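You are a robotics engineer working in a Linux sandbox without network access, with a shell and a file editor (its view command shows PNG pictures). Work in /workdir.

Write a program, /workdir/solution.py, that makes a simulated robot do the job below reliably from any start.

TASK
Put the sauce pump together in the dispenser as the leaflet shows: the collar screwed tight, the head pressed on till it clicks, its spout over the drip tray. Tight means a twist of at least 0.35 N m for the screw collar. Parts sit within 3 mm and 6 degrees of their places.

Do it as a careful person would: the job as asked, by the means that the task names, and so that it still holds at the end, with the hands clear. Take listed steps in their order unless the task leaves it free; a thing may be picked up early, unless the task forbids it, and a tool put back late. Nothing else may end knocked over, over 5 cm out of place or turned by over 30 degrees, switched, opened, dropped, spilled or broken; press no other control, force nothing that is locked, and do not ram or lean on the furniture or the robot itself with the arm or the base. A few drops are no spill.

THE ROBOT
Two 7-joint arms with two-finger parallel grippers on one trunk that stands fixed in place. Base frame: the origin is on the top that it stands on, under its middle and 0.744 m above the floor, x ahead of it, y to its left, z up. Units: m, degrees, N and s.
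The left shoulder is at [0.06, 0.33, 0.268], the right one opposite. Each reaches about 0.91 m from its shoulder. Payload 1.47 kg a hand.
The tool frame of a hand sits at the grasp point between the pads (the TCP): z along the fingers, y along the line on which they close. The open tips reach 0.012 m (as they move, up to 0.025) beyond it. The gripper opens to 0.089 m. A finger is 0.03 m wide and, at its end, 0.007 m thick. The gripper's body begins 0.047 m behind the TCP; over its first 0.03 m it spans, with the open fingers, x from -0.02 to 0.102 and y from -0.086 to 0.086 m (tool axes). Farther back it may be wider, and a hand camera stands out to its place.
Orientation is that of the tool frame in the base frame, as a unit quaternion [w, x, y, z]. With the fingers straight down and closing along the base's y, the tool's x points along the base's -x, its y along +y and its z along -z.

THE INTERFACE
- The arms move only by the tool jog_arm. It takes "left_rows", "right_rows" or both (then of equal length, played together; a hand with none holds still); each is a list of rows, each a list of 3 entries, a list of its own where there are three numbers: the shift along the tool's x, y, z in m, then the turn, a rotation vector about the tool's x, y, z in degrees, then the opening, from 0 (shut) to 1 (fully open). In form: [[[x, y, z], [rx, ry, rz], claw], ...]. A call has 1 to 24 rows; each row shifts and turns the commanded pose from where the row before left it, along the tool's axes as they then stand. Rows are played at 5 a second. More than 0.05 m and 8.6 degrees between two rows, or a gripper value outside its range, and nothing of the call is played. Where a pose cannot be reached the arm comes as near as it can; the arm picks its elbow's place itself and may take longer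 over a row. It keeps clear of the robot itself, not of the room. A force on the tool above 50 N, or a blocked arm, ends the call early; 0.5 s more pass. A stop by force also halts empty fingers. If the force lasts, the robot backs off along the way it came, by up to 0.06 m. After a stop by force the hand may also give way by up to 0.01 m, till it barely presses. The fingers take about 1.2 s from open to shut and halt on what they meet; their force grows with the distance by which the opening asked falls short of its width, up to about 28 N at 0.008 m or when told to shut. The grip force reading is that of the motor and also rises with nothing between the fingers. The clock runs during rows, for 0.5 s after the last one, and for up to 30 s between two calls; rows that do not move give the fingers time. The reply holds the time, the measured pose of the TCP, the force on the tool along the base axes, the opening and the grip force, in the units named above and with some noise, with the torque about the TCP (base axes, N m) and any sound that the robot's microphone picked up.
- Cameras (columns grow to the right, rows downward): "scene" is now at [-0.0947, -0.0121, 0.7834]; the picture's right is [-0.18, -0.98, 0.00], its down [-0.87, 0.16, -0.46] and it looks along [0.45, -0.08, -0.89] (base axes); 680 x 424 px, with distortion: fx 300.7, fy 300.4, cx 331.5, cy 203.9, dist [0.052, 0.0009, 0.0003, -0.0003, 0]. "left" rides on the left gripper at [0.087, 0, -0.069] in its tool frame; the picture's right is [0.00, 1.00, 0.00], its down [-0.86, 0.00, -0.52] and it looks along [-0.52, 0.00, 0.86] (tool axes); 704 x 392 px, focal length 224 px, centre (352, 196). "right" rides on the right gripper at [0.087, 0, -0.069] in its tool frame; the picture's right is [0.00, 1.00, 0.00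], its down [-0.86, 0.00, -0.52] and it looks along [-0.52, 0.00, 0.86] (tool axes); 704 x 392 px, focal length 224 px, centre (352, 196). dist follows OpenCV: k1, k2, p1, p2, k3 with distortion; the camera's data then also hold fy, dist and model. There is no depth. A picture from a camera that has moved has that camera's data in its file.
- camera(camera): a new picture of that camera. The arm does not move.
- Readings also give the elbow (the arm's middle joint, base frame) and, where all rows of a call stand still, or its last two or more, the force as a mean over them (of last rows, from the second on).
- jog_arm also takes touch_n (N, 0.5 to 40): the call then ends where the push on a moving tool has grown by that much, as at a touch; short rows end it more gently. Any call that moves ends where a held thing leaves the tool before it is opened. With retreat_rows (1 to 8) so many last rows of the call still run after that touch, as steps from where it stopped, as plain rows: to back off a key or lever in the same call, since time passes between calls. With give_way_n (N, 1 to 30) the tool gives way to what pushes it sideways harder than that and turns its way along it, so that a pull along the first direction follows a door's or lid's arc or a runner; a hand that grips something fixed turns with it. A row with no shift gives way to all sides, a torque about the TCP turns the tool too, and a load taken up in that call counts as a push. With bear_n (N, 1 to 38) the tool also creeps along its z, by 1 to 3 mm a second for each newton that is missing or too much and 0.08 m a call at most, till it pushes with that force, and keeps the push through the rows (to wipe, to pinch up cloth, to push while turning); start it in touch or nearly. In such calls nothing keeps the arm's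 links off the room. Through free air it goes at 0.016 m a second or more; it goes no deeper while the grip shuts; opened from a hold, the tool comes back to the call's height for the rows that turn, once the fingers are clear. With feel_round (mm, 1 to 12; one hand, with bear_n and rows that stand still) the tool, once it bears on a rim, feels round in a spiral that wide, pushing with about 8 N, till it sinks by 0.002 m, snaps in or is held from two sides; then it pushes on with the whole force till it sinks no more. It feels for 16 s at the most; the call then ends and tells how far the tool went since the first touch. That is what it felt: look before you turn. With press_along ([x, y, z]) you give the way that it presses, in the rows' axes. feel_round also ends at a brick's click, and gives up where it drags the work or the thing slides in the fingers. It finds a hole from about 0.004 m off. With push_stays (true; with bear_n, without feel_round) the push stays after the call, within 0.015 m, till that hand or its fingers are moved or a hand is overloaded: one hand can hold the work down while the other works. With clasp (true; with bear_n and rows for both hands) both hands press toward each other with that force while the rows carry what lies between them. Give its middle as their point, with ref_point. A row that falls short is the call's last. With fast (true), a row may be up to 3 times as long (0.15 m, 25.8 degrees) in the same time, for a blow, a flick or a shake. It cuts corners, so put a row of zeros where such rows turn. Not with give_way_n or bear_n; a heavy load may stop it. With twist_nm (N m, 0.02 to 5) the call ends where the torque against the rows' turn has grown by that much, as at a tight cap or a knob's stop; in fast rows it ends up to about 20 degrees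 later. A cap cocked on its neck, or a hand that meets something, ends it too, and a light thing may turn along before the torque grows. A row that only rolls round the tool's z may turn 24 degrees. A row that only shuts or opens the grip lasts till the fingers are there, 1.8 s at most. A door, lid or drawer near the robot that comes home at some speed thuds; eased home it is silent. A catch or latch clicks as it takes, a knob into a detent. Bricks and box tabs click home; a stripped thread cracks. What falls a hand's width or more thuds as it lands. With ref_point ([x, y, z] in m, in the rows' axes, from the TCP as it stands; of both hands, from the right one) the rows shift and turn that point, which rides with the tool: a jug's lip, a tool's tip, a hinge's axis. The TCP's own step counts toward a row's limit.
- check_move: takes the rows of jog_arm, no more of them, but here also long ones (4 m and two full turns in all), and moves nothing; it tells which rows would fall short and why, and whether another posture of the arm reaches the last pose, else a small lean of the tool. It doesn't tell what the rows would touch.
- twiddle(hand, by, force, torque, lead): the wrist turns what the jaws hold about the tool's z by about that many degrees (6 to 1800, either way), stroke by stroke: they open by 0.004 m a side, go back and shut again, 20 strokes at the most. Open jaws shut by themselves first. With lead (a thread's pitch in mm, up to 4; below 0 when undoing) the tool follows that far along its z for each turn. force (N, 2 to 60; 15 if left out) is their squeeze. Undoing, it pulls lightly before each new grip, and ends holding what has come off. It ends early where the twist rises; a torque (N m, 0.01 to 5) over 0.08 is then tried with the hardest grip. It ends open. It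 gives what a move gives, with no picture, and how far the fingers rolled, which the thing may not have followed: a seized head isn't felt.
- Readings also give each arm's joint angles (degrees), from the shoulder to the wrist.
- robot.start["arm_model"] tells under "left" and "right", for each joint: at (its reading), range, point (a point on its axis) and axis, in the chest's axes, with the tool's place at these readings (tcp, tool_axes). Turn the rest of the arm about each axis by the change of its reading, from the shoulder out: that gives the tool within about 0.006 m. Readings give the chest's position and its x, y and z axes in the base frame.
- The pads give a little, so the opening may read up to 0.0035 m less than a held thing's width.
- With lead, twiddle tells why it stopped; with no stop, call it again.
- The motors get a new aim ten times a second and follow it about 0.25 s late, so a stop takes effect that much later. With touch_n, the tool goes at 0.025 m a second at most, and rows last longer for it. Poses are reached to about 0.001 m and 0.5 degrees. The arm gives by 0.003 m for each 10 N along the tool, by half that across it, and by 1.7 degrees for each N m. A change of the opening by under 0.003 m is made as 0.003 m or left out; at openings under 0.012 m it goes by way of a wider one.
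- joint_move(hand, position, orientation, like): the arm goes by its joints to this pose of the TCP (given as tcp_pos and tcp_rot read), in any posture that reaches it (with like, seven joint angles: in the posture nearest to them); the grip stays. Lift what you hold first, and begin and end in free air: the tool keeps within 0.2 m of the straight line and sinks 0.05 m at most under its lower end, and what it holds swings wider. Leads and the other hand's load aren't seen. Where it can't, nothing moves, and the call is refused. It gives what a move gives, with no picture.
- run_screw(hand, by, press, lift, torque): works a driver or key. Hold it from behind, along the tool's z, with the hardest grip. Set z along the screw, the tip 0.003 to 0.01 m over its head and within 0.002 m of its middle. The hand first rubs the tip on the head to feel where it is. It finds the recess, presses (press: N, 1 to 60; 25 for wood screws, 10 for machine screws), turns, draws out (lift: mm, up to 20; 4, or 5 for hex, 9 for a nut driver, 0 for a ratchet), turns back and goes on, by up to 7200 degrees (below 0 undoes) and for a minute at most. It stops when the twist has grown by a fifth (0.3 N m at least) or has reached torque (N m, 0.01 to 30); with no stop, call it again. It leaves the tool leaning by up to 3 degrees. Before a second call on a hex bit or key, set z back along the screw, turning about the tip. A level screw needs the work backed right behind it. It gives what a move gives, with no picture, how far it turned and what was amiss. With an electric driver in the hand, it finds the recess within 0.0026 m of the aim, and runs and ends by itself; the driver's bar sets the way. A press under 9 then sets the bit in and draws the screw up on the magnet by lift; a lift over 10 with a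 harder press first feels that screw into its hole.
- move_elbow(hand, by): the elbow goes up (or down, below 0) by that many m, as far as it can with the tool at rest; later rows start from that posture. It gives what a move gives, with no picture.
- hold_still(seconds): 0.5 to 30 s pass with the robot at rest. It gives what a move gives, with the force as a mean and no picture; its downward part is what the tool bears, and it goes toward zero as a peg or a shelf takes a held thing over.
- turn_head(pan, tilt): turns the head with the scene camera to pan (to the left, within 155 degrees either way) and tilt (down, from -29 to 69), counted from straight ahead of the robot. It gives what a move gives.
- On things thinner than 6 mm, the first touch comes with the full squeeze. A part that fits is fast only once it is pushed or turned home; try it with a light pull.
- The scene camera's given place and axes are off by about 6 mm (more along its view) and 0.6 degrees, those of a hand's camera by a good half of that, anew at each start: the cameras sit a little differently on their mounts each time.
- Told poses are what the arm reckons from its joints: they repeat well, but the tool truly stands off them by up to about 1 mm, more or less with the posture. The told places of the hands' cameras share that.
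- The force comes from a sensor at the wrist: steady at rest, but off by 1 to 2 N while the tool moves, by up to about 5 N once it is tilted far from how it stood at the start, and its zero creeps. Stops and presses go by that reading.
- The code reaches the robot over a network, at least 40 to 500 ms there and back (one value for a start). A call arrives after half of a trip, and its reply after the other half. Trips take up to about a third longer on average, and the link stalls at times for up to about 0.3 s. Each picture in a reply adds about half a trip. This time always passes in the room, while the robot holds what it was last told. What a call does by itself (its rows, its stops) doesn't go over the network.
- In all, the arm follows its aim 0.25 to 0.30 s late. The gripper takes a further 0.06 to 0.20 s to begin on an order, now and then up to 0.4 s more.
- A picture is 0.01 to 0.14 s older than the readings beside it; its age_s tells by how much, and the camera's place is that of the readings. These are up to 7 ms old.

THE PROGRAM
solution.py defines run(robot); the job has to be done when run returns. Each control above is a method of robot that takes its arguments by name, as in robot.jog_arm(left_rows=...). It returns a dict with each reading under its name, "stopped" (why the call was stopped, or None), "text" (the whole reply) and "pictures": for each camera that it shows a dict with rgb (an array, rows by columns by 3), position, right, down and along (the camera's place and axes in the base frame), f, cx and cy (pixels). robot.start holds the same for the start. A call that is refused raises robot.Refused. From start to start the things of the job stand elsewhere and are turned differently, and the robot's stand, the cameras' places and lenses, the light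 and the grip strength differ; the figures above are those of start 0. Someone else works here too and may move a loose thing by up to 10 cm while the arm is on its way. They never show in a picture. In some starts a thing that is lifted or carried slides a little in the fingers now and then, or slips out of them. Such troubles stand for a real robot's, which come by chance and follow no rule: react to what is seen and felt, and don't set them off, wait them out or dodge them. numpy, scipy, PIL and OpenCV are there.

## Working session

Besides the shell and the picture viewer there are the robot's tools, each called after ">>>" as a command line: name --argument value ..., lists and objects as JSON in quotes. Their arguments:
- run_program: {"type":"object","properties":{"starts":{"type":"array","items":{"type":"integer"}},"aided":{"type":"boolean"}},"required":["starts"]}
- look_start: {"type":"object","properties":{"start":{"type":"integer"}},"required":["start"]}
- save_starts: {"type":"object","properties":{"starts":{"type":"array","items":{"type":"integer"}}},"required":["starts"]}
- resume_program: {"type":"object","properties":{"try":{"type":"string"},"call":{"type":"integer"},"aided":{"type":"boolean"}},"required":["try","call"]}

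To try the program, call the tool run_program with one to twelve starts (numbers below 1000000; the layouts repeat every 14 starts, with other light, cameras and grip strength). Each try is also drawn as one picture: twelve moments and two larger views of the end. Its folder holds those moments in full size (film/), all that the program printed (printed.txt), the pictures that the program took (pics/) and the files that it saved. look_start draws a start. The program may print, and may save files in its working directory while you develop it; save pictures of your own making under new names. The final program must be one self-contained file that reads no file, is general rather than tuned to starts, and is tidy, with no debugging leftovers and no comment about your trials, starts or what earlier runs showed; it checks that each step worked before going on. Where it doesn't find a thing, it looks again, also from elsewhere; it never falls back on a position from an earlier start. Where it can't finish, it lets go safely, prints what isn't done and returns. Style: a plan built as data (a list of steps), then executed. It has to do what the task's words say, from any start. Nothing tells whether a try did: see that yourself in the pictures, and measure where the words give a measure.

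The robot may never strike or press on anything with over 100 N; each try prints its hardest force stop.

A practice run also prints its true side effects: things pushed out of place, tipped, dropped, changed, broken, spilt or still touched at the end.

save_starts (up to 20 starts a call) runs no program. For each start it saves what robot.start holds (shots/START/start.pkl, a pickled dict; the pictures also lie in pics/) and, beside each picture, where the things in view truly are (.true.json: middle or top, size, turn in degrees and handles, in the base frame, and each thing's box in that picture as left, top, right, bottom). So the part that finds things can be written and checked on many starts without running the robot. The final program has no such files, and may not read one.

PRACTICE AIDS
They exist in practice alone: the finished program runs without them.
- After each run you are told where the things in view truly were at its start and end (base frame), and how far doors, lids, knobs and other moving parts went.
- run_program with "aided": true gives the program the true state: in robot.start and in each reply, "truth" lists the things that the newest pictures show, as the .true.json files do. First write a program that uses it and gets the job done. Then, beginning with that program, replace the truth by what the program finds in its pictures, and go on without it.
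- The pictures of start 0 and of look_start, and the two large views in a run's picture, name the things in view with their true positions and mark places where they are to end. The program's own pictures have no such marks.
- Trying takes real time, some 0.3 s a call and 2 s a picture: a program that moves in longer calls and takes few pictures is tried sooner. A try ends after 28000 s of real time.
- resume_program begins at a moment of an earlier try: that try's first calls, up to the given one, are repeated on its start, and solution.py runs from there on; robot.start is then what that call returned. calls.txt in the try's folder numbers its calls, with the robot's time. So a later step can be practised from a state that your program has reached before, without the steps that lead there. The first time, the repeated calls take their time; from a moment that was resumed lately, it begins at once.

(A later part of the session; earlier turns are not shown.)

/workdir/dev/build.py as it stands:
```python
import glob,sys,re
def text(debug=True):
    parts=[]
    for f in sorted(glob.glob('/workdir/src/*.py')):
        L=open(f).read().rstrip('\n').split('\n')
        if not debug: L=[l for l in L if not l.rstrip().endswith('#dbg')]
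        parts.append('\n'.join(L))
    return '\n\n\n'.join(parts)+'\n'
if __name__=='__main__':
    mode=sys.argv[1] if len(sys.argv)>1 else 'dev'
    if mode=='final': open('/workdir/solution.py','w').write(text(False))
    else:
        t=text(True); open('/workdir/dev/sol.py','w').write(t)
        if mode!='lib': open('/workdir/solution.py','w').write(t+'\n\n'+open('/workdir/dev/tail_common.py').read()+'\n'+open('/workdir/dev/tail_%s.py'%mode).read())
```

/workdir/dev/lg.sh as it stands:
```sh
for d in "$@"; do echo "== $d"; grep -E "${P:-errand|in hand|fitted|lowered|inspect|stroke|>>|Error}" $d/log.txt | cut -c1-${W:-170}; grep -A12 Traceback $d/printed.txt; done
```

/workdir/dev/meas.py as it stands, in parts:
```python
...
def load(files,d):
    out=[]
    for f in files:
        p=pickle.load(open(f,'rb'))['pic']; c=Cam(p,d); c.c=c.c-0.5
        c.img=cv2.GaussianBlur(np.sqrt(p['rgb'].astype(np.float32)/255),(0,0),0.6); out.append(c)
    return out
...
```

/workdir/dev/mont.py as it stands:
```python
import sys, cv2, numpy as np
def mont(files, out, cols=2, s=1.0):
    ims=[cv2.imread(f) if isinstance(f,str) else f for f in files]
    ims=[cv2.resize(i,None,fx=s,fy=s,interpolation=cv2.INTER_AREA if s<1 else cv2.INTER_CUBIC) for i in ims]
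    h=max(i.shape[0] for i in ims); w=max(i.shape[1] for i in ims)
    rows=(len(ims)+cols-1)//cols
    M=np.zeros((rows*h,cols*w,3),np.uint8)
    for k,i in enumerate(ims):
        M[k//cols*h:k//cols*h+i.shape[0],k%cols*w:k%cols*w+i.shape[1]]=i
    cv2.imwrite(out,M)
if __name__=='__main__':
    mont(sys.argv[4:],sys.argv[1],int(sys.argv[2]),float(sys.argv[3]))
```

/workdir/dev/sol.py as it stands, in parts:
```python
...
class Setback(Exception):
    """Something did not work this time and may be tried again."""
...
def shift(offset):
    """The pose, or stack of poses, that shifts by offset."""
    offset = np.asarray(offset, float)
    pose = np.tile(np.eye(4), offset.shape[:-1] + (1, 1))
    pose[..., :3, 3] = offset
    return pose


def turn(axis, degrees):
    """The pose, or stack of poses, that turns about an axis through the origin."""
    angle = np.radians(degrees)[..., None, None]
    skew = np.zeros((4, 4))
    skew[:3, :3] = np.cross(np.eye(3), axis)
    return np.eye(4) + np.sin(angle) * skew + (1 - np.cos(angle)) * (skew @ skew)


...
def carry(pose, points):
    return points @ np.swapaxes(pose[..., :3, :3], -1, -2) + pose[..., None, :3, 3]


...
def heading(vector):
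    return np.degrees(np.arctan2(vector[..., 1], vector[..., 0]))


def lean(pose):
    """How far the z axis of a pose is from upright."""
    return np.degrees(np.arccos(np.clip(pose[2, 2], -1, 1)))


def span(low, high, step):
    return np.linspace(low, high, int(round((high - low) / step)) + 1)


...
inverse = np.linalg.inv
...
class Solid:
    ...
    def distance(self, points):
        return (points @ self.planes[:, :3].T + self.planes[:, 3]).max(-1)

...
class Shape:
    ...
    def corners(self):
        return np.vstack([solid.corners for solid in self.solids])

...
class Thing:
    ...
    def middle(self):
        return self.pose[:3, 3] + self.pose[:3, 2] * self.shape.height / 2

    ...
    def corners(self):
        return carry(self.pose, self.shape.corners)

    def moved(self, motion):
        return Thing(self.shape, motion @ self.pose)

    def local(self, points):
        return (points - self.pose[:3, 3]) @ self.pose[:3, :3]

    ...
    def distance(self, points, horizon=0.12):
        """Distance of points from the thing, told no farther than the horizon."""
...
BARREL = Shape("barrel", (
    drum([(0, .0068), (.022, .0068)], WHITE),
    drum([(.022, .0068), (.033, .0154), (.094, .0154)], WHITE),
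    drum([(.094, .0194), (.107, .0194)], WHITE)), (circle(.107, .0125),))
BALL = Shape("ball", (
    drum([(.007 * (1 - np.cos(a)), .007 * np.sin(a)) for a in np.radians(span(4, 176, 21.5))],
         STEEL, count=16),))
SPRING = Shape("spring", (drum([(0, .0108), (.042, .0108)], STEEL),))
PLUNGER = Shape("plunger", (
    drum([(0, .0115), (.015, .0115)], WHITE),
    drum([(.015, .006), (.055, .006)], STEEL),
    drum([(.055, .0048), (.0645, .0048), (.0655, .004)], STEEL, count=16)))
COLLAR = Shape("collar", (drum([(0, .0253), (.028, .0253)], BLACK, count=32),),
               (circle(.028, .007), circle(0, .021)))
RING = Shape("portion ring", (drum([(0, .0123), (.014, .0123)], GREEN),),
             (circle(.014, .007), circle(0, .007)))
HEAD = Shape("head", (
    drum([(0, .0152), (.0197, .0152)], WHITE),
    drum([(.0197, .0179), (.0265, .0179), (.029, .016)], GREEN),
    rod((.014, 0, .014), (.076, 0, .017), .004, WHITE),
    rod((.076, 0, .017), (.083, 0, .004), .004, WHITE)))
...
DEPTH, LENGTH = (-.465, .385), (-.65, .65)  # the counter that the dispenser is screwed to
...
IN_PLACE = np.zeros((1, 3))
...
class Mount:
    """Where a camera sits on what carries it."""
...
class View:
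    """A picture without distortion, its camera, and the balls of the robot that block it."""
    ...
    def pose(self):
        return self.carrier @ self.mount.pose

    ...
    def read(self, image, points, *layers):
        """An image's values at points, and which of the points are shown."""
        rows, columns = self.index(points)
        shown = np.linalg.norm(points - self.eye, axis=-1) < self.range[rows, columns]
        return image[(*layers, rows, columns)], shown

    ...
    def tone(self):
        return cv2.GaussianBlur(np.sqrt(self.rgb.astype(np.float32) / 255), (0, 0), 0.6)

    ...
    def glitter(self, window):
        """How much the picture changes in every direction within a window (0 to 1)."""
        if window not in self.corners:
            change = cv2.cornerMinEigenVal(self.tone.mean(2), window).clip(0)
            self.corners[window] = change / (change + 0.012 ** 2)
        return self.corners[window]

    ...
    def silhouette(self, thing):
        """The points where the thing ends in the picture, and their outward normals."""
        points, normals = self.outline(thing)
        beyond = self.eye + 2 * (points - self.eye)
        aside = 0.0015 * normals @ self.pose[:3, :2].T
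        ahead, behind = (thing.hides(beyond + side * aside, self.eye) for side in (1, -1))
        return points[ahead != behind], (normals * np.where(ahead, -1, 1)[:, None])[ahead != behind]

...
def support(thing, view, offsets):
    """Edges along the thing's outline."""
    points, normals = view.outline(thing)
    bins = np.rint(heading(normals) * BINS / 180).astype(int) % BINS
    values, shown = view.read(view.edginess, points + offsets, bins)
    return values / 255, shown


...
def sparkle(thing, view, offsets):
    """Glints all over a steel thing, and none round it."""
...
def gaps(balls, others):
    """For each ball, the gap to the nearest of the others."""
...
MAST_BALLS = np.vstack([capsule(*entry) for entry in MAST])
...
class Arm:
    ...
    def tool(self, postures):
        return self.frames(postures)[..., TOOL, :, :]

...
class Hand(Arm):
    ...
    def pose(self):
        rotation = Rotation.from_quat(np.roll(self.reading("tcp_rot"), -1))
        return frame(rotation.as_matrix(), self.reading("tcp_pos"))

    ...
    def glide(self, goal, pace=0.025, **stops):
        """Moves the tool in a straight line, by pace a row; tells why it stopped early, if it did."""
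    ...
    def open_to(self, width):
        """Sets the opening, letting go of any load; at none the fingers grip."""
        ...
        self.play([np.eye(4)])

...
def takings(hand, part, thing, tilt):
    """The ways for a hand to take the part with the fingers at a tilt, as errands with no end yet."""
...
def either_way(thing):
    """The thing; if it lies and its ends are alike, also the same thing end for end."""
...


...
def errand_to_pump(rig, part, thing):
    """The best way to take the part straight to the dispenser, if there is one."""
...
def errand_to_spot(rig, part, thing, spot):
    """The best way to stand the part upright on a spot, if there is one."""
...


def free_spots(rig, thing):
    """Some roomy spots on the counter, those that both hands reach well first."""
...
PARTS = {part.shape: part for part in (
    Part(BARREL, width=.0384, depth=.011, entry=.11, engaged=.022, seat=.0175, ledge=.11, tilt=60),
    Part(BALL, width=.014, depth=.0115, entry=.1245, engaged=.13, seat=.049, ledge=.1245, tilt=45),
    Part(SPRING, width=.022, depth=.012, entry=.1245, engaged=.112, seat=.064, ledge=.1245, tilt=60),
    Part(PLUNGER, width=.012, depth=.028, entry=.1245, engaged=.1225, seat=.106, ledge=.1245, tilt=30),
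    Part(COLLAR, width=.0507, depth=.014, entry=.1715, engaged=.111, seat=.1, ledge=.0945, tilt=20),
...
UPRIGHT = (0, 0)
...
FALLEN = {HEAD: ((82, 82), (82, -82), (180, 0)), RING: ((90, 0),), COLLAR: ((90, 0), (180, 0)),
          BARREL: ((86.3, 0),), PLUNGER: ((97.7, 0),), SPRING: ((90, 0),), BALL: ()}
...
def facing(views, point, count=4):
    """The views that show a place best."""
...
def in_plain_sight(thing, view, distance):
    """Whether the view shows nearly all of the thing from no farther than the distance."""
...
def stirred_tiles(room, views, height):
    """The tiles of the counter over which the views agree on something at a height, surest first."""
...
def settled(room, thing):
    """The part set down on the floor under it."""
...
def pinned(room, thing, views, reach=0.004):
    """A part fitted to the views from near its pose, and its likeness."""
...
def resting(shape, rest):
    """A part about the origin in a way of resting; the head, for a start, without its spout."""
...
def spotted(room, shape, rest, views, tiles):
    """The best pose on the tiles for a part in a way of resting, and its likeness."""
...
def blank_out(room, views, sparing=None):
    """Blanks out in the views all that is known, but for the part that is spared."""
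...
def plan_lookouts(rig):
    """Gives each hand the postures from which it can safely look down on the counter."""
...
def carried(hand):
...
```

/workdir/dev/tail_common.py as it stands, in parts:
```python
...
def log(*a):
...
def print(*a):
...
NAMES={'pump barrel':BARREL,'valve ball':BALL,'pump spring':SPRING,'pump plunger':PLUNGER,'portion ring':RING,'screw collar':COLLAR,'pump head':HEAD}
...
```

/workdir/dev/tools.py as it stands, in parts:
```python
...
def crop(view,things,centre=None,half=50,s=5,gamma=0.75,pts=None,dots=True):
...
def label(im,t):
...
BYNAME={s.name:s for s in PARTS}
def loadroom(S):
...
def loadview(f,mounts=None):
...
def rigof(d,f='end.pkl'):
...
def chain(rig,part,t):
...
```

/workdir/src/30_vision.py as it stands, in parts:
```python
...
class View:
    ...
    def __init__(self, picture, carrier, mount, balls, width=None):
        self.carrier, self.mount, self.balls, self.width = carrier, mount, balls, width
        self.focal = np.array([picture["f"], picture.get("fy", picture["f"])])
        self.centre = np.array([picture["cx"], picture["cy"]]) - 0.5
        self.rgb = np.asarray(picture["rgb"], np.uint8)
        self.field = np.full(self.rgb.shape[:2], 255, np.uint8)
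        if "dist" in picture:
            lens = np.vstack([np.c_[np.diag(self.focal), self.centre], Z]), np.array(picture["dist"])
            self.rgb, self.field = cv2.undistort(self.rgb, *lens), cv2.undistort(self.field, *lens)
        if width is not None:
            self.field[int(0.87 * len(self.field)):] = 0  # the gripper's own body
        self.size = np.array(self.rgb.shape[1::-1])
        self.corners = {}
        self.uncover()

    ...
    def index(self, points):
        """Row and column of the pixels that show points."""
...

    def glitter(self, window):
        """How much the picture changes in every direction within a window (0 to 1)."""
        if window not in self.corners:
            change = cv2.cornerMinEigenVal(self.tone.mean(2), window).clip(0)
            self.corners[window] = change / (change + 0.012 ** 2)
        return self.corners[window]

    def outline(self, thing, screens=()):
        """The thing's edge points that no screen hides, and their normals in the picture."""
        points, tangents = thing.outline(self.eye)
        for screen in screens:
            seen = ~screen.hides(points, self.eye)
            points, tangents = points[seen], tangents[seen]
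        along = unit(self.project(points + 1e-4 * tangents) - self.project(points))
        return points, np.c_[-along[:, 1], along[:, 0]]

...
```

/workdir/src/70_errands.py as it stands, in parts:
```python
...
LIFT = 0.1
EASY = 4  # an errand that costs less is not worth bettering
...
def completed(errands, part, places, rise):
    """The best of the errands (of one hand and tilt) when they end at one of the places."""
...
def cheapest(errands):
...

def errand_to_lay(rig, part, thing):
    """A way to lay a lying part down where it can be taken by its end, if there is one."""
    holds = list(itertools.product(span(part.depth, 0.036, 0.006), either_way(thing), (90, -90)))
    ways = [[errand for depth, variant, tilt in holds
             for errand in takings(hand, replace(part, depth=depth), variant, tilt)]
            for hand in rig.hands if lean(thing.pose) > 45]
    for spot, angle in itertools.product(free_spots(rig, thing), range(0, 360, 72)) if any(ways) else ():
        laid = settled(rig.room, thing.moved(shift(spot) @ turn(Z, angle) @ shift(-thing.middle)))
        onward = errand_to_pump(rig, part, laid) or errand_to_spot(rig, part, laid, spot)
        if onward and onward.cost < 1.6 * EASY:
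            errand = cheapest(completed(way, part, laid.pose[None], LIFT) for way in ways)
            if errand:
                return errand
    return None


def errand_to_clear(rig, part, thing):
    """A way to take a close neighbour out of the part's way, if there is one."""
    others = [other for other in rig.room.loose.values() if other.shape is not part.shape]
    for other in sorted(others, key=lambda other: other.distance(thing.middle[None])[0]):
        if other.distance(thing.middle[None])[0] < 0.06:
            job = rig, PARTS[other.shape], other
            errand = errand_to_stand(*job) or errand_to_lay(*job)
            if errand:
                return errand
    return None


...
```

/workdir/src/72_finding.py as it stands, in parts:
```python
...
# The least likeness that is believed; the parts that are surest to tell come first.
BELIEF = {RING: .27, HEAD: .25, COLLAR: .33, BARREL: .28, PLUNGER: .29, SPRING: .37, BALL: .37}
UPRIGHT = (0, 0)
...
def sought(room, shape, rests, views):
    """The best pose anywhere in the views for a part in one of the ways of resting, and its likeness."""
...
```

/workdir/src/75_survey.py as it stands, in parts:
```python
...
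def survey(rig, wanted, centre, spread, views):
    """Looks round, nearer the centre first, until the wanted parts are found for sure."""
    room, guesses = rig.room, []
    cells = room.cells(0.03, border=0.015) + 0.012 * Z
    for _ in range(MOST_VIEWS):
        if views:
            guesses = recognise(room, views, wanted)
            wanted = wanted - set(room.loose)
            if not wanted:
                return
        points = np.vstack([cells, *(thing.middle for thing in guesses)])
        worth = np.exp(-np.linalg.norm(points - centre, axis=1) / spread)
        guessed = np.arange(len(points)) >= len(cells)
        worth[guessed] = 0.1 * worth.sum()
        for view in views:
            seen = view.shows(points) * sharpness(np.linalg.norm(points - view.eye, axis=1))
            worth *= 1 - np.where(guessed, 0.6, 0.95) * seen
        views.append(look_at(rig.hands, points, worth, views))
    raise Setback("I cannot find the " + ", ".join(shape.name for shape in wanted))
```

```bash
cd /workdir && cat > dev/t38.py <<'E'
from tools import *
# crops round the true place of a part in all close views: dir:name:first:last:half:maxdist
ims=[]
for spec in sys.argv[1:]:
    d,name,a,b,half,far,n=spec.split(':'); sh=BYNAME[name]; k=0
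    for f in sorted(glob.glob('runs/'+d+'/v???.pkl'))[int(a):int(b)]:
        v=loadview(f)
        if sh not in v.truth: continue
        t=v.truth[sh]; dist=np.linalg.norm(v.eye-t.middle)
        if dist>float(far): continue
        room=loadroom(v.D['state']); t=settled(room,t); blank_out(room,[v],t)
        if not facing([v],t.middle): continue
        k+=1
        if k>int(n): break
        t,s=pinned(room,t,[v]); h=float(half)/1000*224/dist
        ims.append(label(crop(v,[t],half=h,s=110/h,dots=False)[:218,:218],'%s %s %.2f d%.2f sp%.2f e%.2f'%(d[-3:],f[-6:-4],s,dist,sparkle(t,[v],IN_PLACE,.8)[0],support(t,[v],IN_PLACE,.6)[0])))
mont(ims,'v/a.png',6)
E
python dev/t38.py 029_start154:ball:13:21:25:0.3:6 029_start152:spring:0:60:45:0.4:12
```

```text
(no output)
```

View /workdir/v/a.png

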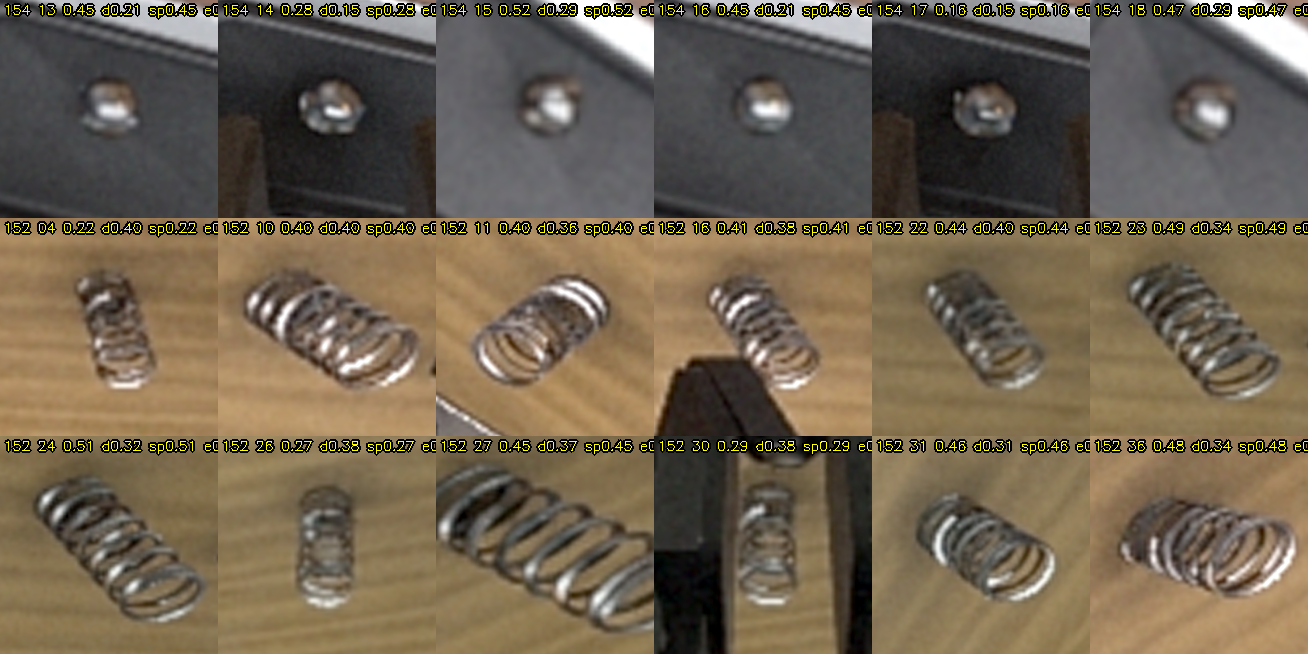

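```bash
cd /workdir && P="sought spring 0|picture|>>" W=80 bash dev/lg.sh runs/029_start152 | sed -n '30,72p' | paste - - | cut -c1-150; python - <<'E'
import sys; sys.path.insert(0,'dev')
from tools import *
rig=rigof('runs/029_start152'); plan_lookouts(rig); p=np.array([-.002,-.201,.015])
for h in rig.hands:
    cam=h.tool(h.lookouts)@h.mount.pose; x,y,z=np.moveaxis(carry(inverse(cam),p[None]),-1,0); fr=(abs(x)<1.3*z)&(abs(y+.1*z)<.66*z); d=np.sqrt(x*x+y*y+z*z)
    print(h.name,len(h.lookouts),np.sort(d[fr])[:10])
print(rig.room.dispenser.local(p))
E
```

```text
   sought spring 0 0.36 [-0.0024 -0.2016  0.0143]	   picture 17 right survey t=245 cpu=115
   sought spring 0 0.36 [-0.0024 -0.2016  0.0143]	   picture 18 right survey t=262 cpu=121
   sought spring 0 0.36 [-0.0024 -0.2016  0.0143]	   picture 19 right survey t=270 cpu=127
   sought spring 0 0.36 [-0.0024 -0.2016  0.0143]	   picture 20 right survey t=283 cpu=133
   sought spring 0 0.36 [-0.0024 -0.2016  0.0143]	   picture 21 left survey t=296 cpu=139
>> So far, I cannot find the spring.	   picture 22 left pick barrel t=314 cpu=141
   picture 23 left pick barrel t=316 cpu=142	   picture 24 left grip barrel t=322 cpu=142
   picture 25 left hand barrel t=330 cpu=142	   picture 26 left check barrel t=348 cpu=143
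   picture 27 left pick ball t=354 cpu=143	   picture 28 left pick ball t=356 cpu=143
   picture 29 left grip ball t=361 cpu=144	   picture 30 left hand ball t=368 cpu=144
   picture 31 left check ball t=377 cpu=144	   picture 32 left check ball t=382 cpu=146
   sought spring 0 0.31 [-0.0032 -0.1996  0.0136]	   picture 33 left check ball t=386 cpu=148
   sought spring 0 0.27 [-0.001  -0.198   0.0136]	   picture 34 right check ball t=399 cpu=150
   sought spring 0 0.27 [-0.001  -0.198   0.0136]	   picture 35 left check ball t=405 cpu=153
   sought spring 0 0.32 [-0.004  -0.2     0.0136]	   picture 36 right check ball t=423 cpu=158
   sought spring 0 0.37 [-0.0026 -0.2     0.0136]	   picture 37 right check ball t=438 cpu=164
   sought spring 0 0.35 [-0.002  -0.2     0.0136]	   picture 38 right check ball t=456 cpu=169
   sought spring 0 0.35 [-0.002  -0.2     0.0136]	   picture 39 right check ball t=463 cpu=173
   sought spring 0 0.35 [-0.002  -0.2     0.0136]	   picture 40 right check ball t=474 cpu=177
   sought spring 0 0.35 [-0.002  -0.2     0.0136]	   picture 41 left check ball t=483 cpu=182
   sought spring 0 0.35 [-0.002  -0.2     0.0136]	   picture 42 right check ball t=503 cpu=188
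   sought spring 0 0.34 [-0.0016 -0.2004  0.0136]	
left 122 [0.3314 0.3747 0.3888 0.3939 0.4033 0.4043 0.4314 0.4332 0.4333 0.4335]
right 417 [0.3012 0.3188 0.331  0.3346 0.3386 0.3453 0.3543 0.3604 0.367  0.3731]
[ 0.2004 -0.0548  0.0194]
```

```bash
cd /workdir && cat dev/t31.py dev/t32.py; cat > dev/t39.py <<'E'
from tools import *
ims=[]
for n in (13,14,17,20):
    v=loadview('runs/029_start154/v%03d.pkl'%n); room=loadroom(v.D['state']); t=settled(room,v.truth[BALL]); blank_out(room,[v],t); t,s=pinned(room,t,[v])
    scale=v.focal[0]/np.linalg.norm(t.middle-v.eye); g=v.glitter(2*int(np.clip(.002*scale,1,4))+1)
    p,o=v.silhouette(t); o=o@v.pose[:3,:2].T
    print(n,round(s,2),[round(float(v.read(g,p+w*o)[0].mean()),2) for w in (-.004,-.002,0,.003,.005,.008)],support(t,[v],IN_PLACE,.6),len(p))
    h=25e-3*scale; ims.append(crop(v,[t],half=h,s=150/h)[:298,:298]); v.rgb=np.repeat((g*255).astype(np.uint8)[...,None],3,2); ims.append(crop(v,[t],half=h,s=150/h,gamma=1)[:298,:298])
mont(ims,'v/a.png',4)
E
python dev/t39.py
```

```text
# false and true scores in single views
from tools import *
import random
from multiprocessing import Pool
cv2.setNumThreads(1)
def job(f):
    v=loadview(f); d=os.path.dirname(f); out=[]
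    S=v.D['state']
    if v.D['tag'] in ('survey',''):
        S=pickle.load(open(d+('/s02.pkl' if os.path.exists(d+'/s02.pkl') else '/end.pkl'),'rb')); v=loadview(f,{k:Mount(m) for k,m in S['mounts'].items()})
    room=loadroom(S)
    if not room.loose and not room.fitted:
        room.loose={t.shape:settled(room,t) for t in truths(int(d.split('start')[1])%14).values() if t.shape in PARTS}
        for sh,t in room.loose.items():
            if sh in v.truth: room.loose[sh]=settled(room,v.truth[sh])
    for sh,t in list(room.loose.items()):
        if sh in v.truth and np.linalg.norm(v.truth[sh].middle-t.middle)>.008: return [(f,sh.name,'moved',0,None)]
    if v.D.get('load'): return []
    for sh in v.truth:
        if sh in PARTS and sh not in room.loose and sh not in room.fitted: room.loose[sh]=v.truth[sh]
    if 0: return [(f,'ball','skip%d'%(len(room.loose)+len(room.fitted)),0,None)]
    for sh,t in room.loose.items():
        blank_out(room,[v],t)
        if in_plain_sight(t,v,.32): out.append((f,sh.name,'true',pinned(room,t,[v])[1],t.pose))
    blank_out(room,[v])
    for sh in PARTS:
        for sl in (UPRIGHT,*FALLEN[sh]):
            tiles = stirred_tiles(room, [v], np.ptp(resting(sh, sl).corners[:, 2]) - 0.003)
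            t,s=spotted(room,sh,sl,[v],tiles[:12] if sl[0] else tiles)
            if t and s>.5*BELIEF[sh] and t.shape is sh and in_plain_sight(t,v,.32): out.append((f,sh.name,sl[0],s,t.pose))
    return out
if __name__=='__main__':
    random.seed(1); F=[]
    for d in sorted(glob.glob('runs/0*')):
        if int(d[5:8]) in (14,15,16,22,23) or int(d[5:8])>23:
            G=sorted(glob.glob(d+'/v???.pkl')); F+=random.sample(G,min(len(G),int(sys.argv[1])))
    R=sum(Pool(2).map(job,F,1),[]); pickle.dump(R,open('v/t31.pkl','wb'))
    K={}
    for f,n,k,s,p in R: K.setdefault((n,str(k)),[]).append(s)
    for k,x in sorted(K.items()): x=np.sort(x).round(2); print(k,BELIEF[BYNAME[k[0]]],len(x),x[:6] if k[1]=='true' else x[-6:],np.median(x))
from tools import *
R=pickle.load(open('v/t31.pkl','rb')); ims=[]
bad=[r for r in R if r[4] is not None and ((r[2]=='true' and r[3]<1.1*BELIEF[BYNAME[r[1]]]) or (r[2]!='true' and r[3]>.92*BELIEF[BYNAME[r[1]]]))]
bad.sort(key=lambda r:(r[1],str(r[2]),-abs(r[3]/BELIEF[BYNAME[r[1]]]-(1.1 if r[2]=='true' else .9)))); n={}
for f,name,k,s,p in bad:
    n[name,k]=n.get((name,k),0)+1
    if n[name,k]>int(sys.argv[1]): continue
    v=loadview(f); d=os.path.dirname(f)
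    if v.D['tag'] in ('survey',''):
        S=pickle.load(open(d+('/s02.pkl' if os.path.exists(d+'/s02.pkl') else '/end.pkl'),'rb')); v=loadview(f,{k:Mount(m) for k,m in S['mounts'].items()})
    ims.append(label(crop(v,[Thing(BYNAME[name],p)],half=60,s=1.4),'%s %s %.2f %s'%(name[:5],k,s,f.split('start')[1][:-4].replace('v0',''))))
print(n); mont(ims,'v/a.png',8)
13 0.45 [0.97, 0.92, 0.78, 0.28, 0.19, 0.24] [0.2569] 20
14 0.28 [0.97, 0.97, 0.92, 0.45, 0.35, 0.39] [0.3292] 24
17 0.16 [0.95, 0.93, 0.88, 0.51, 0.41, 0.44] [0.3068] 24
20 0.2 [0.95, 0.95, 0.91, 0.5, 0.38, 0.4] [0.2967] 24
```

View /workdir/v/a.png

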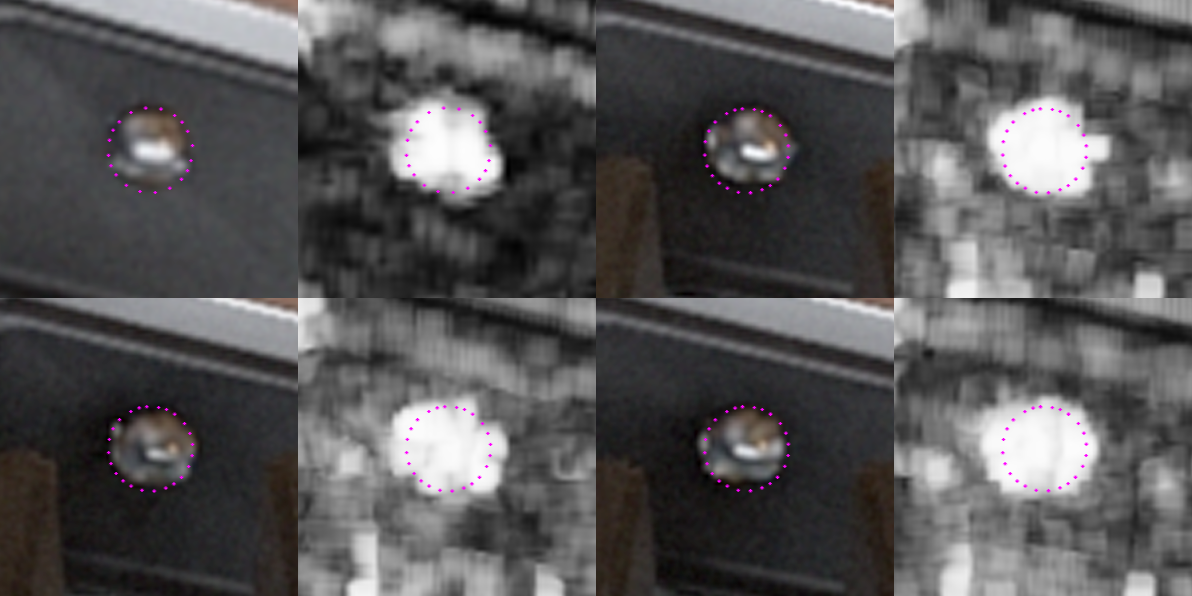

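```bash
cd /workdir && cat > dev/t40.py <<'E'
from tools import *
import random
random.seed(2)
F=['runs/029_start154/v017.pkl','runs/029_start154/v013.pkl']+random.sample(glob.glob('runs/02[2349]_*/v0[0-3]?.pkl'),14)
for f in F:
    v=loadview(f); g=v.tone.mean(2); c=cv2.cornerMinEigenVal(g,5).clip(0); m=cv2.blur(g,(5,5))
    print(f[5:],[ (round(float(np.sqrt(np.quantile(c[(m>a)&(m<a+.1)],.3))*1000),1) if ((m>a)&(m<a+.1)).sum()>1500 else '-') for a in np.arange(.1,1,.1)], round(float(np.sqrt(np.quantile(c*m**4,.3))*1000),1))
E
python dev/t40.py
```

```text
029_start154/v017.pkl [17.3, 8.5, 7.7, 5.5, 3.7, 3.3, 4.8, '-', '-'] 1.2
029_start154/v013.pkl [16.2, 8.7, 8.5, 5.2, 4.0, 3.4, 3.6, 3.5, '-'] 1.2
024_start140/v034.pkl [8.8, 5.5, 5.9, 3.8, 2.2, 2.2, 2.6, 2.5, '-'] 0.7
023_start137/v030.pkl [8.1, 4.8, 2.9, 2.2, 1.9, 1.6, 1.4, 1.4, '-'] 0.5
023_start137/v017.pkl [7.7, 4.2, 3.1, 2.4, 1.9, 1.7, 1.4, 4.1, '-'] 0.6
029_start147/v032.pkl [19.0, 10.5, 7.6, 6.3, 4.7, 4.0, 3.4, '-', '-'] 1.4
029_start160/v019.pkl ['-', 12.4, 5.4, 5.7, 4.0, 3.4, 2.8, 2.2, 1.4] 1.3
024_start148/v039.pkl [17.2, 8.9, 6.1, 5.9, 4.4, 4.2, 4.8, 2.6, 2.2] 1.3
024_start143/v029.pkl [11.6, 4.7, 3.8, 2.5, 2.2, 1.9, 1.7, '-', '-'] 0.6
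023_start132/v002.pkl [15.8, 5.9, 4.9, 4.2, 3.1, 2.8, 2.4, 2.7, 0.9] 0.9
022_start113/v018.pkl ['-', 6.5, 5.0, 4.0, 3.0, 2.9, 2.7, 1.9, 1.5] 0.9
023_start132/v013.pkl [11.7, 6.4, 4.5, 3.7, 2.6, 2.5, 2.6, 1.7, '-'] 0.8
023_start139/v015.pkl [22.8, 11.3, 7.3, 7.0, 5.1, 4.8, 5.6, 3.2, 2.9] 1.7
024_start141/v030.pkl [8.7, 4.8, 4.2, 2.7, 2.6, 2.3, 4.1, 2.7, 1.4] 0.7
022_start114/v016.pkl ['-', 5.5, 4.3, 3.1, 2.6, 2.3, 2.0, 2.1, 1.0] 0.9
024_start146/v013.pkl [6.8, 3.3, 2.2, 2.6, 1.7, 1.3, 1.7, 1.0, '-'] 0.5
```

```bash
cd /workdir && cat > dev/t41.py <<'E'
# variants of glitter: false and true scores in single views
from tools import *
import random
from multiprocessing import Pool
cv2.setNumThreads(1)
MODE=['A']
def glitter(self,window):
    key=window,MODE[0]
    if key not in self.corners:
        g=self.tone.mean(2); c=cv2.cornerMinEigenVal(g,window).clip(0); light=cv2.blur(g*g,(window,window))+.005
        n=np.quantile(c*light,.3)/light
        if MODE[0]=='A': r=c/(c+.012**2)
        if MODE[0]=='B': c=(c-2*n).clip(0); r=c/(c+.012**2)
        if MODE[0]=='C': r=c/(c+np.maximum(.012**2,10*n))
        if MODE[0]=='D': c=(c-1.5*n).clip(0); r=c/(c+.012**2+4*n)
        self.corners[key]=r
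    return self.corners[key]
sol.View.glitter=glitter
def job(f):
    v=loadview(f); d=os.path.dirname(f); out=[]
    S=v.D['state']
    if v.D.get('load'): return []
    if v.D['tag'] in ('survey',''):
        S=pickle.load(open(d+('/s02.pkl' if os.path.exists(d+'/s02.pkl') else '/end.pkl'),'rb')); v=loadview(f,{k:Mount(m) for k,m in S['mounts'].items()})
    room=loadroom(S)
    for sh,t in list(room.loose.items()):
        if sh in v.truth and np.linalg.norm(v.truth[sh].middle-t.middle)>.008: return []
    for sh in v.truth:
        if sh in PARTS and sh not in room.loose and sh not in room.fitted: room.loose[sh]=v.truth[sh]
    for MODE[0] in 'ABCD':
        for sh,t in room.loose.items():
            if sh in (BALL,SPRING):
                blank_out(room,[v],t)
                if in_plain_sight(t,v,.42):
                    dist=np.linalg.norm(t.middle-v.eye); u,s=pinned(room,t,[v]); out.append((f,sh.name,'true%d'%(0 if dist<.18 else 1 if dist<.32 else 2),s,u.pose,MODE[0],np.linalg.norm((u.middle-v.truth[sh].middle)[:2]) if sh in v.truth else np.nan))
        blank_out(room,[v])
        for sh in (BALL,SPRING):
            for sl in (UPRIGHT,*FALLEN[sh]):
                tiles = stirred_tiles(room, [v], np.ptp(resting(sh, sl).corners[:, 2]) - 0.003)
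                t,s=spotted(room,sh,sl,[v],tiles[:12] if sl[0] else tiles)
                if t and in_plain_sight(t,v,.42): out.append((f,sh.name,sl[0],s,t.pose,MODE[0],0))
    return out
if __name__=='__main__':
    random.seed(1); F=['runs/029_start154/v0%d.pkl'%k for k in (14,17,20)]
    for d in sorted(glob.glob('runs/02[2349]*')):
        G=sorted(glob.glob(d+'/v???.pkl'))[:26]; F+=random.sample(G,min(len(G),int(sys.argv[1])))
    R=sum(Pool(2).map(job,F,1),[]); pickle.dump(R,open('v/t41.pkl','wb'))
    K={}
    for f,n,k,s,p,m,e in R: K.setdefault((n,str(k),m),[]).append((s,e))
    for k,x in sorted(K.items()): e=np.array(x)[:,1]*1000; x=np.sort(np.array(x)[:,0]).round(2); print(*k,len(x),x[:5] if 'true' in k[1] else x[-5:],np.median(x),np.nanquantile(e,[.5,.95]).round(1) if 'true' in k[1] else '')
E
time OMP_NUM_THREADS=1 python dev/t41.py 12
```

```text
ball 0 A 76 [0.24 0.25 0.26 0.26 0.31] 0.15 
ball 0 B 84 [0.28 0.29 0.3  0.33 0.35] 0.15 
ball 0 C 80 [0.23 0.24 0.24 0.25 0.31] 0.135 
ball 0 D 78 [0.26 0.26 0.27 0.28 0.33] 0.14 
ball true0 A 22 [0.17 0.17 0.2  0.2  0.28] 0.445 [1.4 2.4]
ball true0 B 22 [0.55 0.59 0.6  0.6  0.61] 0.655 [1.1 2.7]
ball true0 C 22 [0.41 0.44 0.45 0.45 0.49] 0.55 [1.2 3.1]
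ball true0 D 22 [0.52 0.55 0.57 0.57 0.6 ] 0.645 [1.3 3. ]
ball true1 A 59 [0.33 0.36 0.4  0.41 0.42] 0.52 [1.2 2.3]
ball true1 B 59 [0.46 0.47 0.48 0.49 0.49] 0.61 [1.1 2.6]
ball true1 C 59 [0.37 0.39 0.41 0.42 0.43] 0.52 [1.2 2.4]
ball true1 D 59 [0.44 0.46 0.46 0.48 0.49] 0.59 [1.1 2.4]
ball true2 A 41 [0.25 0.25 0.28 0.28 0.29] 0.41 [1.6 3.3]
ball true2 B 41 [0.27 0.31 0.31 0.35 0.37] 0.47 [1.8 3.6]
ball true2 C 41 [0.25 0.25 0.27 0.28 0.29] 0.41 [1.6 3.4]
ball true2 D 41 [0.27 0.31 0.32 0.36 0.37] 0.47 [1.6 3.4]
spring 0 A 79 [0.22 0.22 0.22 0.23 0.25] 0.14 
spring 0 B 78 [0.23 0.23 0.24 0.25 0.25] 0.13 
spring 0 C 87 [0.22 0.22 0.22 0.23 0.25] 0.13 
spring 0 D 77 [0.22 0.22 0.22 0.23 0.25] 0.13 
spring 90 A 62 [0.21 0.22 0.24 0.24 0.27] 0.13 
spring 90 B 74 [0.21 0.21 0.21 0.22 0.22] 0.14 
spring 90 C 66 [0.2  0.21 0.22 0.23 0.24] 0.13 
spring 90 D 71 [0.17 0.18 0.18 0.18 0.22] 0.13 
spring true0 A 13 [0.42 0.45 0.46 0.48 0.48] 0.52 [1.1 1.8]
spring true0 B 13 [0.47 0.52 0.53 0.56 0.57] 0.66 [1.1 1.8]
spring true0 C 13 [0.4  0.42 0.45 0.48 0.48] 0.52 [1.1 1.8]
spring true0 D 13 [0.45 0.48 0.49 0.51 0.53] 0.62 [1.1 1.8]
spring true1 A 80 [0.33 0.35 0.35 0.35 0.39] 0.52 [1.2 3.2]
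spring true1 B 80 [0.45 0.47 0.47 0.49 0.49] 0.59 [1.3 3.2]
spring true1 C 80 [0.31 0.36 0.36 0.4  0.4 ] 0.52 [1.2 3.3]
spring true1 D 80 [0.42 0.45 0.46 0.46 0.46] 0.58 [1.2 3.2]
spring true2 A 55 [0.23 0.23 0.27 0.3  0.3 ] 0.44 [1.1 2.4]
spring true2 B 55 [0.3  0.3  0.3  0.37 0.37] 0.51 [1.2 2.5]
spring true2 C 55 [0.22 0.23 0.27 0.3  0.3 ] 0.44 [1.1 2.4]
spring true2 D 55 [0.3  0.3  0.3  0.37 0.37] 0.5 [1.2 2.4]
real	7m4.344s
user	13m44.095s
sys	0m4.318s
```

```bash
cd /workdir && python - <<'E'
p='src/30_vision.py'; s=open(p).read()
a=s.index("    def glitter("); b=s.index("    def outline(self, thing, screens")
s=s[:a]+'''    def glitter(self, window):
        """How much the picture changes in every direction within a window, beyond its grain (0 to 1)."""
        if window not in self.glitters:
            grey = self.tone.mean(2)
            change = cv2.cornerMinEigenVal(grey, window).clip(0)
            light = cv2.blur(grey * grey, (window, window)) + 0.005
            change = (change - 2 * np.quantile(change * light, 0.3) / light).clip(0)
            self.glitters[window] = change / (change + 0.012 ** 2)
        return self.glitters[window]

'''+s[b:]
s=s.replace("self.corners = {}","self.glitters = {}")
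open(p,'w').write(s)
p='src/72_finding.py'; s=open(p).read()
s=s.replace("SPRING: .37, BALL: .37","SPRING: .34, BALL: .4")
open(p,'w').write(s)
p='src/75_survey.py'; s=open(p).read()
s=s.replace('''    raise Setback("I cannot find the " + ", ".join(shape.name for shape in wanted))''','''    room.loose.update({thing.shape: thing for thing in guesses})  # each gets a close look before it is taken
    if wanted - set(room.loose):
        raise Setback("I cannot find the " + ", ".join(shape.name for shape in wanted - set(room.loose)))''')
s=s.replace("until the wanted parts are found for sure.","until the wanted parts are found.")
open(p,'w').write(s)
E
cat > dev/t42.py <<'E'
from tools import *
f=sorted(glob.glob('runs/029_start151/v???.pkl'))[-1]
rig=rigof('runs/029_start151',f.split('/')[-1]); v=loadview(f); room=rig.room
t=settled(room,v.truth[SPRING]); blank_out(room,[v]); t,s=sought(room,SPRING,FALLEN[SPRING],[v]); print(s,room.dispenser.local(t.middle),heading((inverse(room.dispenser.pose)@t.pose)[:3,2]))
room.loose[SPRING]=t; part=PARTS[SPRING]
holds = list(itertools.product(span(part.depth, 0.036, 0.006), either_way(t), (90, -90)))
ways = [[errand for depth, variant, tilt in holds for errand in takings(hand, replace(part, depth=depth), variant, tilt)] for hand in rig.hands]
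print([len(w) for w in ways])
for spot in free_spots(rig,t):
    o=[]
    for angle in range(0,180,22):
        laid = settled(rig.room, t.moved(shift(spot) @ turn(Z, angle) @ shift(-t.middle)))
        a=errand_to_pump(rig, part, laid); b=errand_to_spot(rig, part, laid, spot)
        o.append((a and round(a.cost,1),b and round(b.cost,1)))
    print(spot[:2].round(2),*['%s/%s'%x for x in o])
cv2.imwrite('v/a.png',crop(v,[t],half=(200,130),s=2))
E
time python dev/t42.py
```

```text
0.6328651613926196 [-0.1002 -0.0432  0.0079] -158.79347803215268
[0, 0]
[0.31 0.1 ] 7.5/7.2 9.3/8.9 4.6/4.2 4.8/4.4 2.6/2.6 7.8/7.3 4.8/4.5 4.9/4.5 7.6/7.3
[0.39 0.16] 3.4/3.9 5.2/5.2 5.1/5.1 4.5/4.2 4.4/4.1 7.5/7.0 7.7/7.3 8.9/8.5 8.6/8.5
[0.32 0.17] 7.7/7.4 8.5/8.1 2.8/2.8 6.9/6.8 2.7/2.8 2.6/2.7 7.9/7.4 5.2/4.8 7.8/7.5
[0.21 0.16] 8.8/8.4 8.3/8.0 5.1/5.0 4.8/4.6 4.7/4.6 8.6/8.1 6.0/5.5 7.6/7.3 8.4/8.0
[0.33 0.24] 7.2/7.0 7.6/7.3 5.5/5.2 None/None 3.1/2.8 None/None 5.1/5.2 8.1/7.9 4.6/4.7
[0.37 0.27] 7.1/6.7 7.5/7.1 9.4/9.0 None/None 2.9/2.6 2.6/2.2 5.0/5.0 8.0/7.6 7.2/6.8
[0.26 0.25] 4.8/5.0 7.1/6.8 7.8/7.5 2.8/2.4 2.9/2.5 3.4/2.9 5.5/5.0 8.1/7.8 9.6/9.3
[ 0.49 -0.32] 8.4/7.9 7.5/6.9 7.4/6.8 7.3/6.8 7.2/6.6 7.7/7.2 7.7/7.4 10.7/10.3 9.1/8.5
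real	0m46.924s
user	1m3.915s
sys	0m0.236s
```

View /workdir/v/a.png

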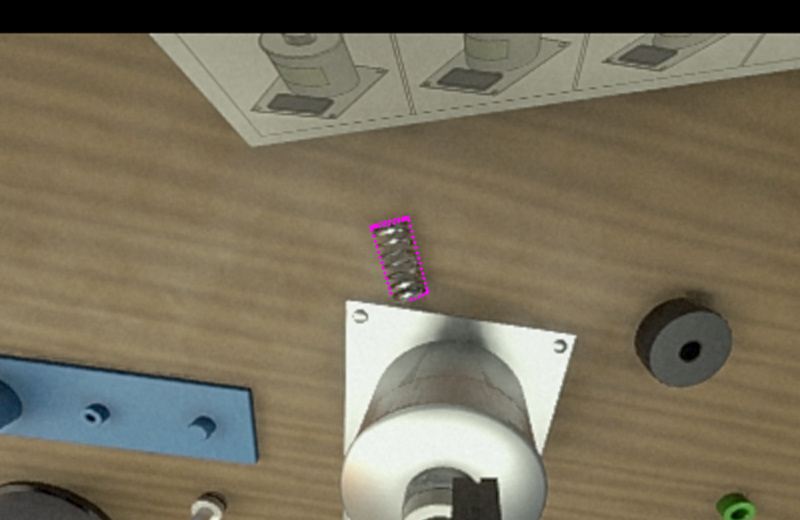

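```bash
cd /workdir && python - <<'E'
p='src/70_errands.py'; s=open(p).read()
a=s.index("def errand_to_lay"); b=s.index("def errand_to_clear")
s=s[:a]+'''def takings_across(rig, part, thing):
    """For each hand, the ways to take a lying part across its body, as nearly from above as may be."""
    depths = [part.depth] if part.shape in (BARREL, HEAD) else span(part.depth, 0.036, 0.006)
    for tilts in ((90, -90), (75, -75, 105, -105), (60, -60, 120, -120)):
        holds = list(itertools.product(depths, either_way(thing), tilts))
        ways = [[errand for depth, variant, tilt in holds
                 for errand in takings(hand, replace(part, depth=depth), variant, tilt)]
                for hand in rig.hands]
        if any(ways):
            return ways
    return []


def errand_to_lay(rig, part, thing):
    """A way to lay a lying part down where it can be taken by its end, if there is one."""
    ways = takings_across(rig, part, thing) if lean(thing.pose) > 45 else []
    for spot, angle in itertools.product(free_spots(rig, thing), range(0, 360, 72)) if ways else ():
        laid = settled(rig.room, thing.moved(shift(spot) @ turn(Z, angle) @ shift(-thing.middle)))
        onward = errand_to_pump(rig, part, laid) or errand_to_spot(rig, part, laid, spot)
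        if onward and onward.cost < 1.6 * EASY:
            errand = cheapest(completed(way, part, laid.pose[None], LIFT) for way in ways)
            if errand:
                return errand
    return None


'''+s[b:]
open(p,'w').write(s)
E
cat > dev/t43.py <<'E'
# Monte-Carlo: fallen / moved parts, can they be fetched?
from tools import *
from multiprocessing import Pool
RUNS=sorted({int(d.split('start')[1])%14:d for d in sorted(glob.glob('runs/02[349]_*')) if os.path.exists(d+'/s02.pkl') and len(pickle.load(open(d+'/s02.pkl','rb'))['loose'])==7}.values())
ORDER=[BARREL,BALL,SPRING,PLUNGER,COLLAR,RING,HEAD]
def case(seed,mode):
    rng=np.random.default_rng(seed); d=RUNS[rng.integers(len(RUNS))]; rig=rigof(d,'s02.pkl'); room=rig.room; sh=ORDER[seed%7]
    for o in ORDER[:seed%7]: room.loose.pop(o); room.fitted[o]=shift(PARTS[o].seat*Z)
    t0=room.loose.pop(sh)
    robot=np.vstack([MAST_BALLS,*(h.column for h in rig.hands)])
    for k in range(1000):
        if mode=='fall':
            s=rng.choice([0,rng.random(),1],p=[.3,.5,.2]); p=t0.middle*(1-s)+s*room.dispenser.middle+rng.normal(0,.12 if sh is BALL else .06,3)
            rests=[r for r in FALLEN[sh] if r[0]<170] or [UPRIGHT]; r=rests[rng.integers(len(rests))]
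            t=Thing(sh,shift(p)@turn(Z,rng.random()*360)@resting(sh,r).pose)
        else:
            t=t0.moved(shift(t0.middle+turn(Z,rng.random()*360)[:3,0]*rng.uniform(.03,.1))@turn(Z,rng.uniform(-30,30))@shift(-t0.middle))
        t=settled(room,t); c=t.corners; x,y,_=room.dispenser.local(t.middle)
        if room.distance(c+.001*Z).min()>0 and gaps(np.c_[c,0*c[:,0]],robot).min()>0 and DEPTH[0]<x<DEPTH[1]-.02 and abs(y)<.63 and room.distance(t.middle[None])[0]>.004: break
    return d,rig,t
def job(a):
    d,rig,t=case(*a); return a[0],d[-3:],t.shape.name,t.middle[:2].round(2),rig.room.dispenser.local(t.middle)[:2].round(2),chain(rig,PARTS[t.shape],t)
if __name__=='__main__':
    seeds=eval(sys.argv[2]); N={}
    for r in Pool(2).imap(job,[(s,sys.argv[1]) for s in seeds]):
        ok=r[-1][-1].startswith('pump'); N.setdefault(r[2],[]).append(len(r[-1]) if ok else 0)
        if not ok or len(sys.argv)>3: print(*r,flush=True)
    for k,v in N.items(): print(k,''.join(map(str,v)))
E
time OMP_NUM_THREADS=1 timeout 560 python dev/t43.py fall "range(140)"
```

```text
3 156 plunger [ 0.26 -0.21] [ 0.07 -0.07] ['NONE 3s']
10 154 plunger [ 0.13 -0.41] [0.25 0.28] ['NONE 2s']
17 154 plunger [ 0.14 -0.44] [0.25 0.3 ] ['NONE 2s']
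55 162 head [ 0.87 -0.22] [0.11 0.31] ['NONE 4s']
77 138 barrel [ 0.03 -0.06] [ 0.18 -0.2 ] ['NONE 4s']
81 138 collar [ 0.3  -0.52] [-0.12  0.25] ['NONE 3s']
98 145 barrel [0.81 0.08] [-0.12 -0.27] ['NONE 3s']
118 147 head [ 0.09 -0.02] [-0.03  0.33] ['NONE 4s']
126 145 barrel [0.91 0.11] [-0.11 -0.38] ['NONE 3s']
131 149 portion ring [0.15 0.29] [ 0.17 -0.04] ['NONE 7s']
136 162 plunger [ 0.92 -0.21] [0.08 0.35] ['NONE 2s']
139 149 head [0.25 0.23] [ 0.05 -0.07] ['NONE 13s']
barrel 21121112221021011102
ball 11111221112111111111
spring 12211112111111111122
plunger 00033233222313213130
collar 23322322232032232322
portion ring 11111133111112211102
head 22222320322222230220
real	4m48.909s
user	9m6.200s
sys	0m2.510s
```

```bash
cd /workdir && cat > dev/tail_drop.py <<'E'
_pick_up=pick_up; TODO={BALL:1,PLUNGER:1,COLLAR:1,RING:1,HEAD:1}
def pick_up(errand):
    _pick_up(errand); hand=errand.hand; sh=hand.load.shape
    if TODO.get(sh,0)>0:
        TODO[sh]-=1; rng=np.random.default_rng(int(hand.rig.reply['time']*100))
        if sh is not BALL: hand.glide(shift(0.01*Z)@hand.pose@turn(Y,-rng.uniform(5,25))@turn(X,rng.uniform(-12,12)))
        m=carried(hand).middle; hand.open_to(PARTS[sh].opening); hand.open_to(0); hand.rig.room.lost[sh]=m
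        r=hand.rig.robot.camera(camera='scene'); log('>> DROPPED',sh.name,m,[(t['centre'],t['tilt']) for t in r['truth'] if NAMES.get(t['name']) is sh])
        raise Setback('test drop')
E
python dev/build.py drop && python -c "import solution"
```

```text
(no output)
```

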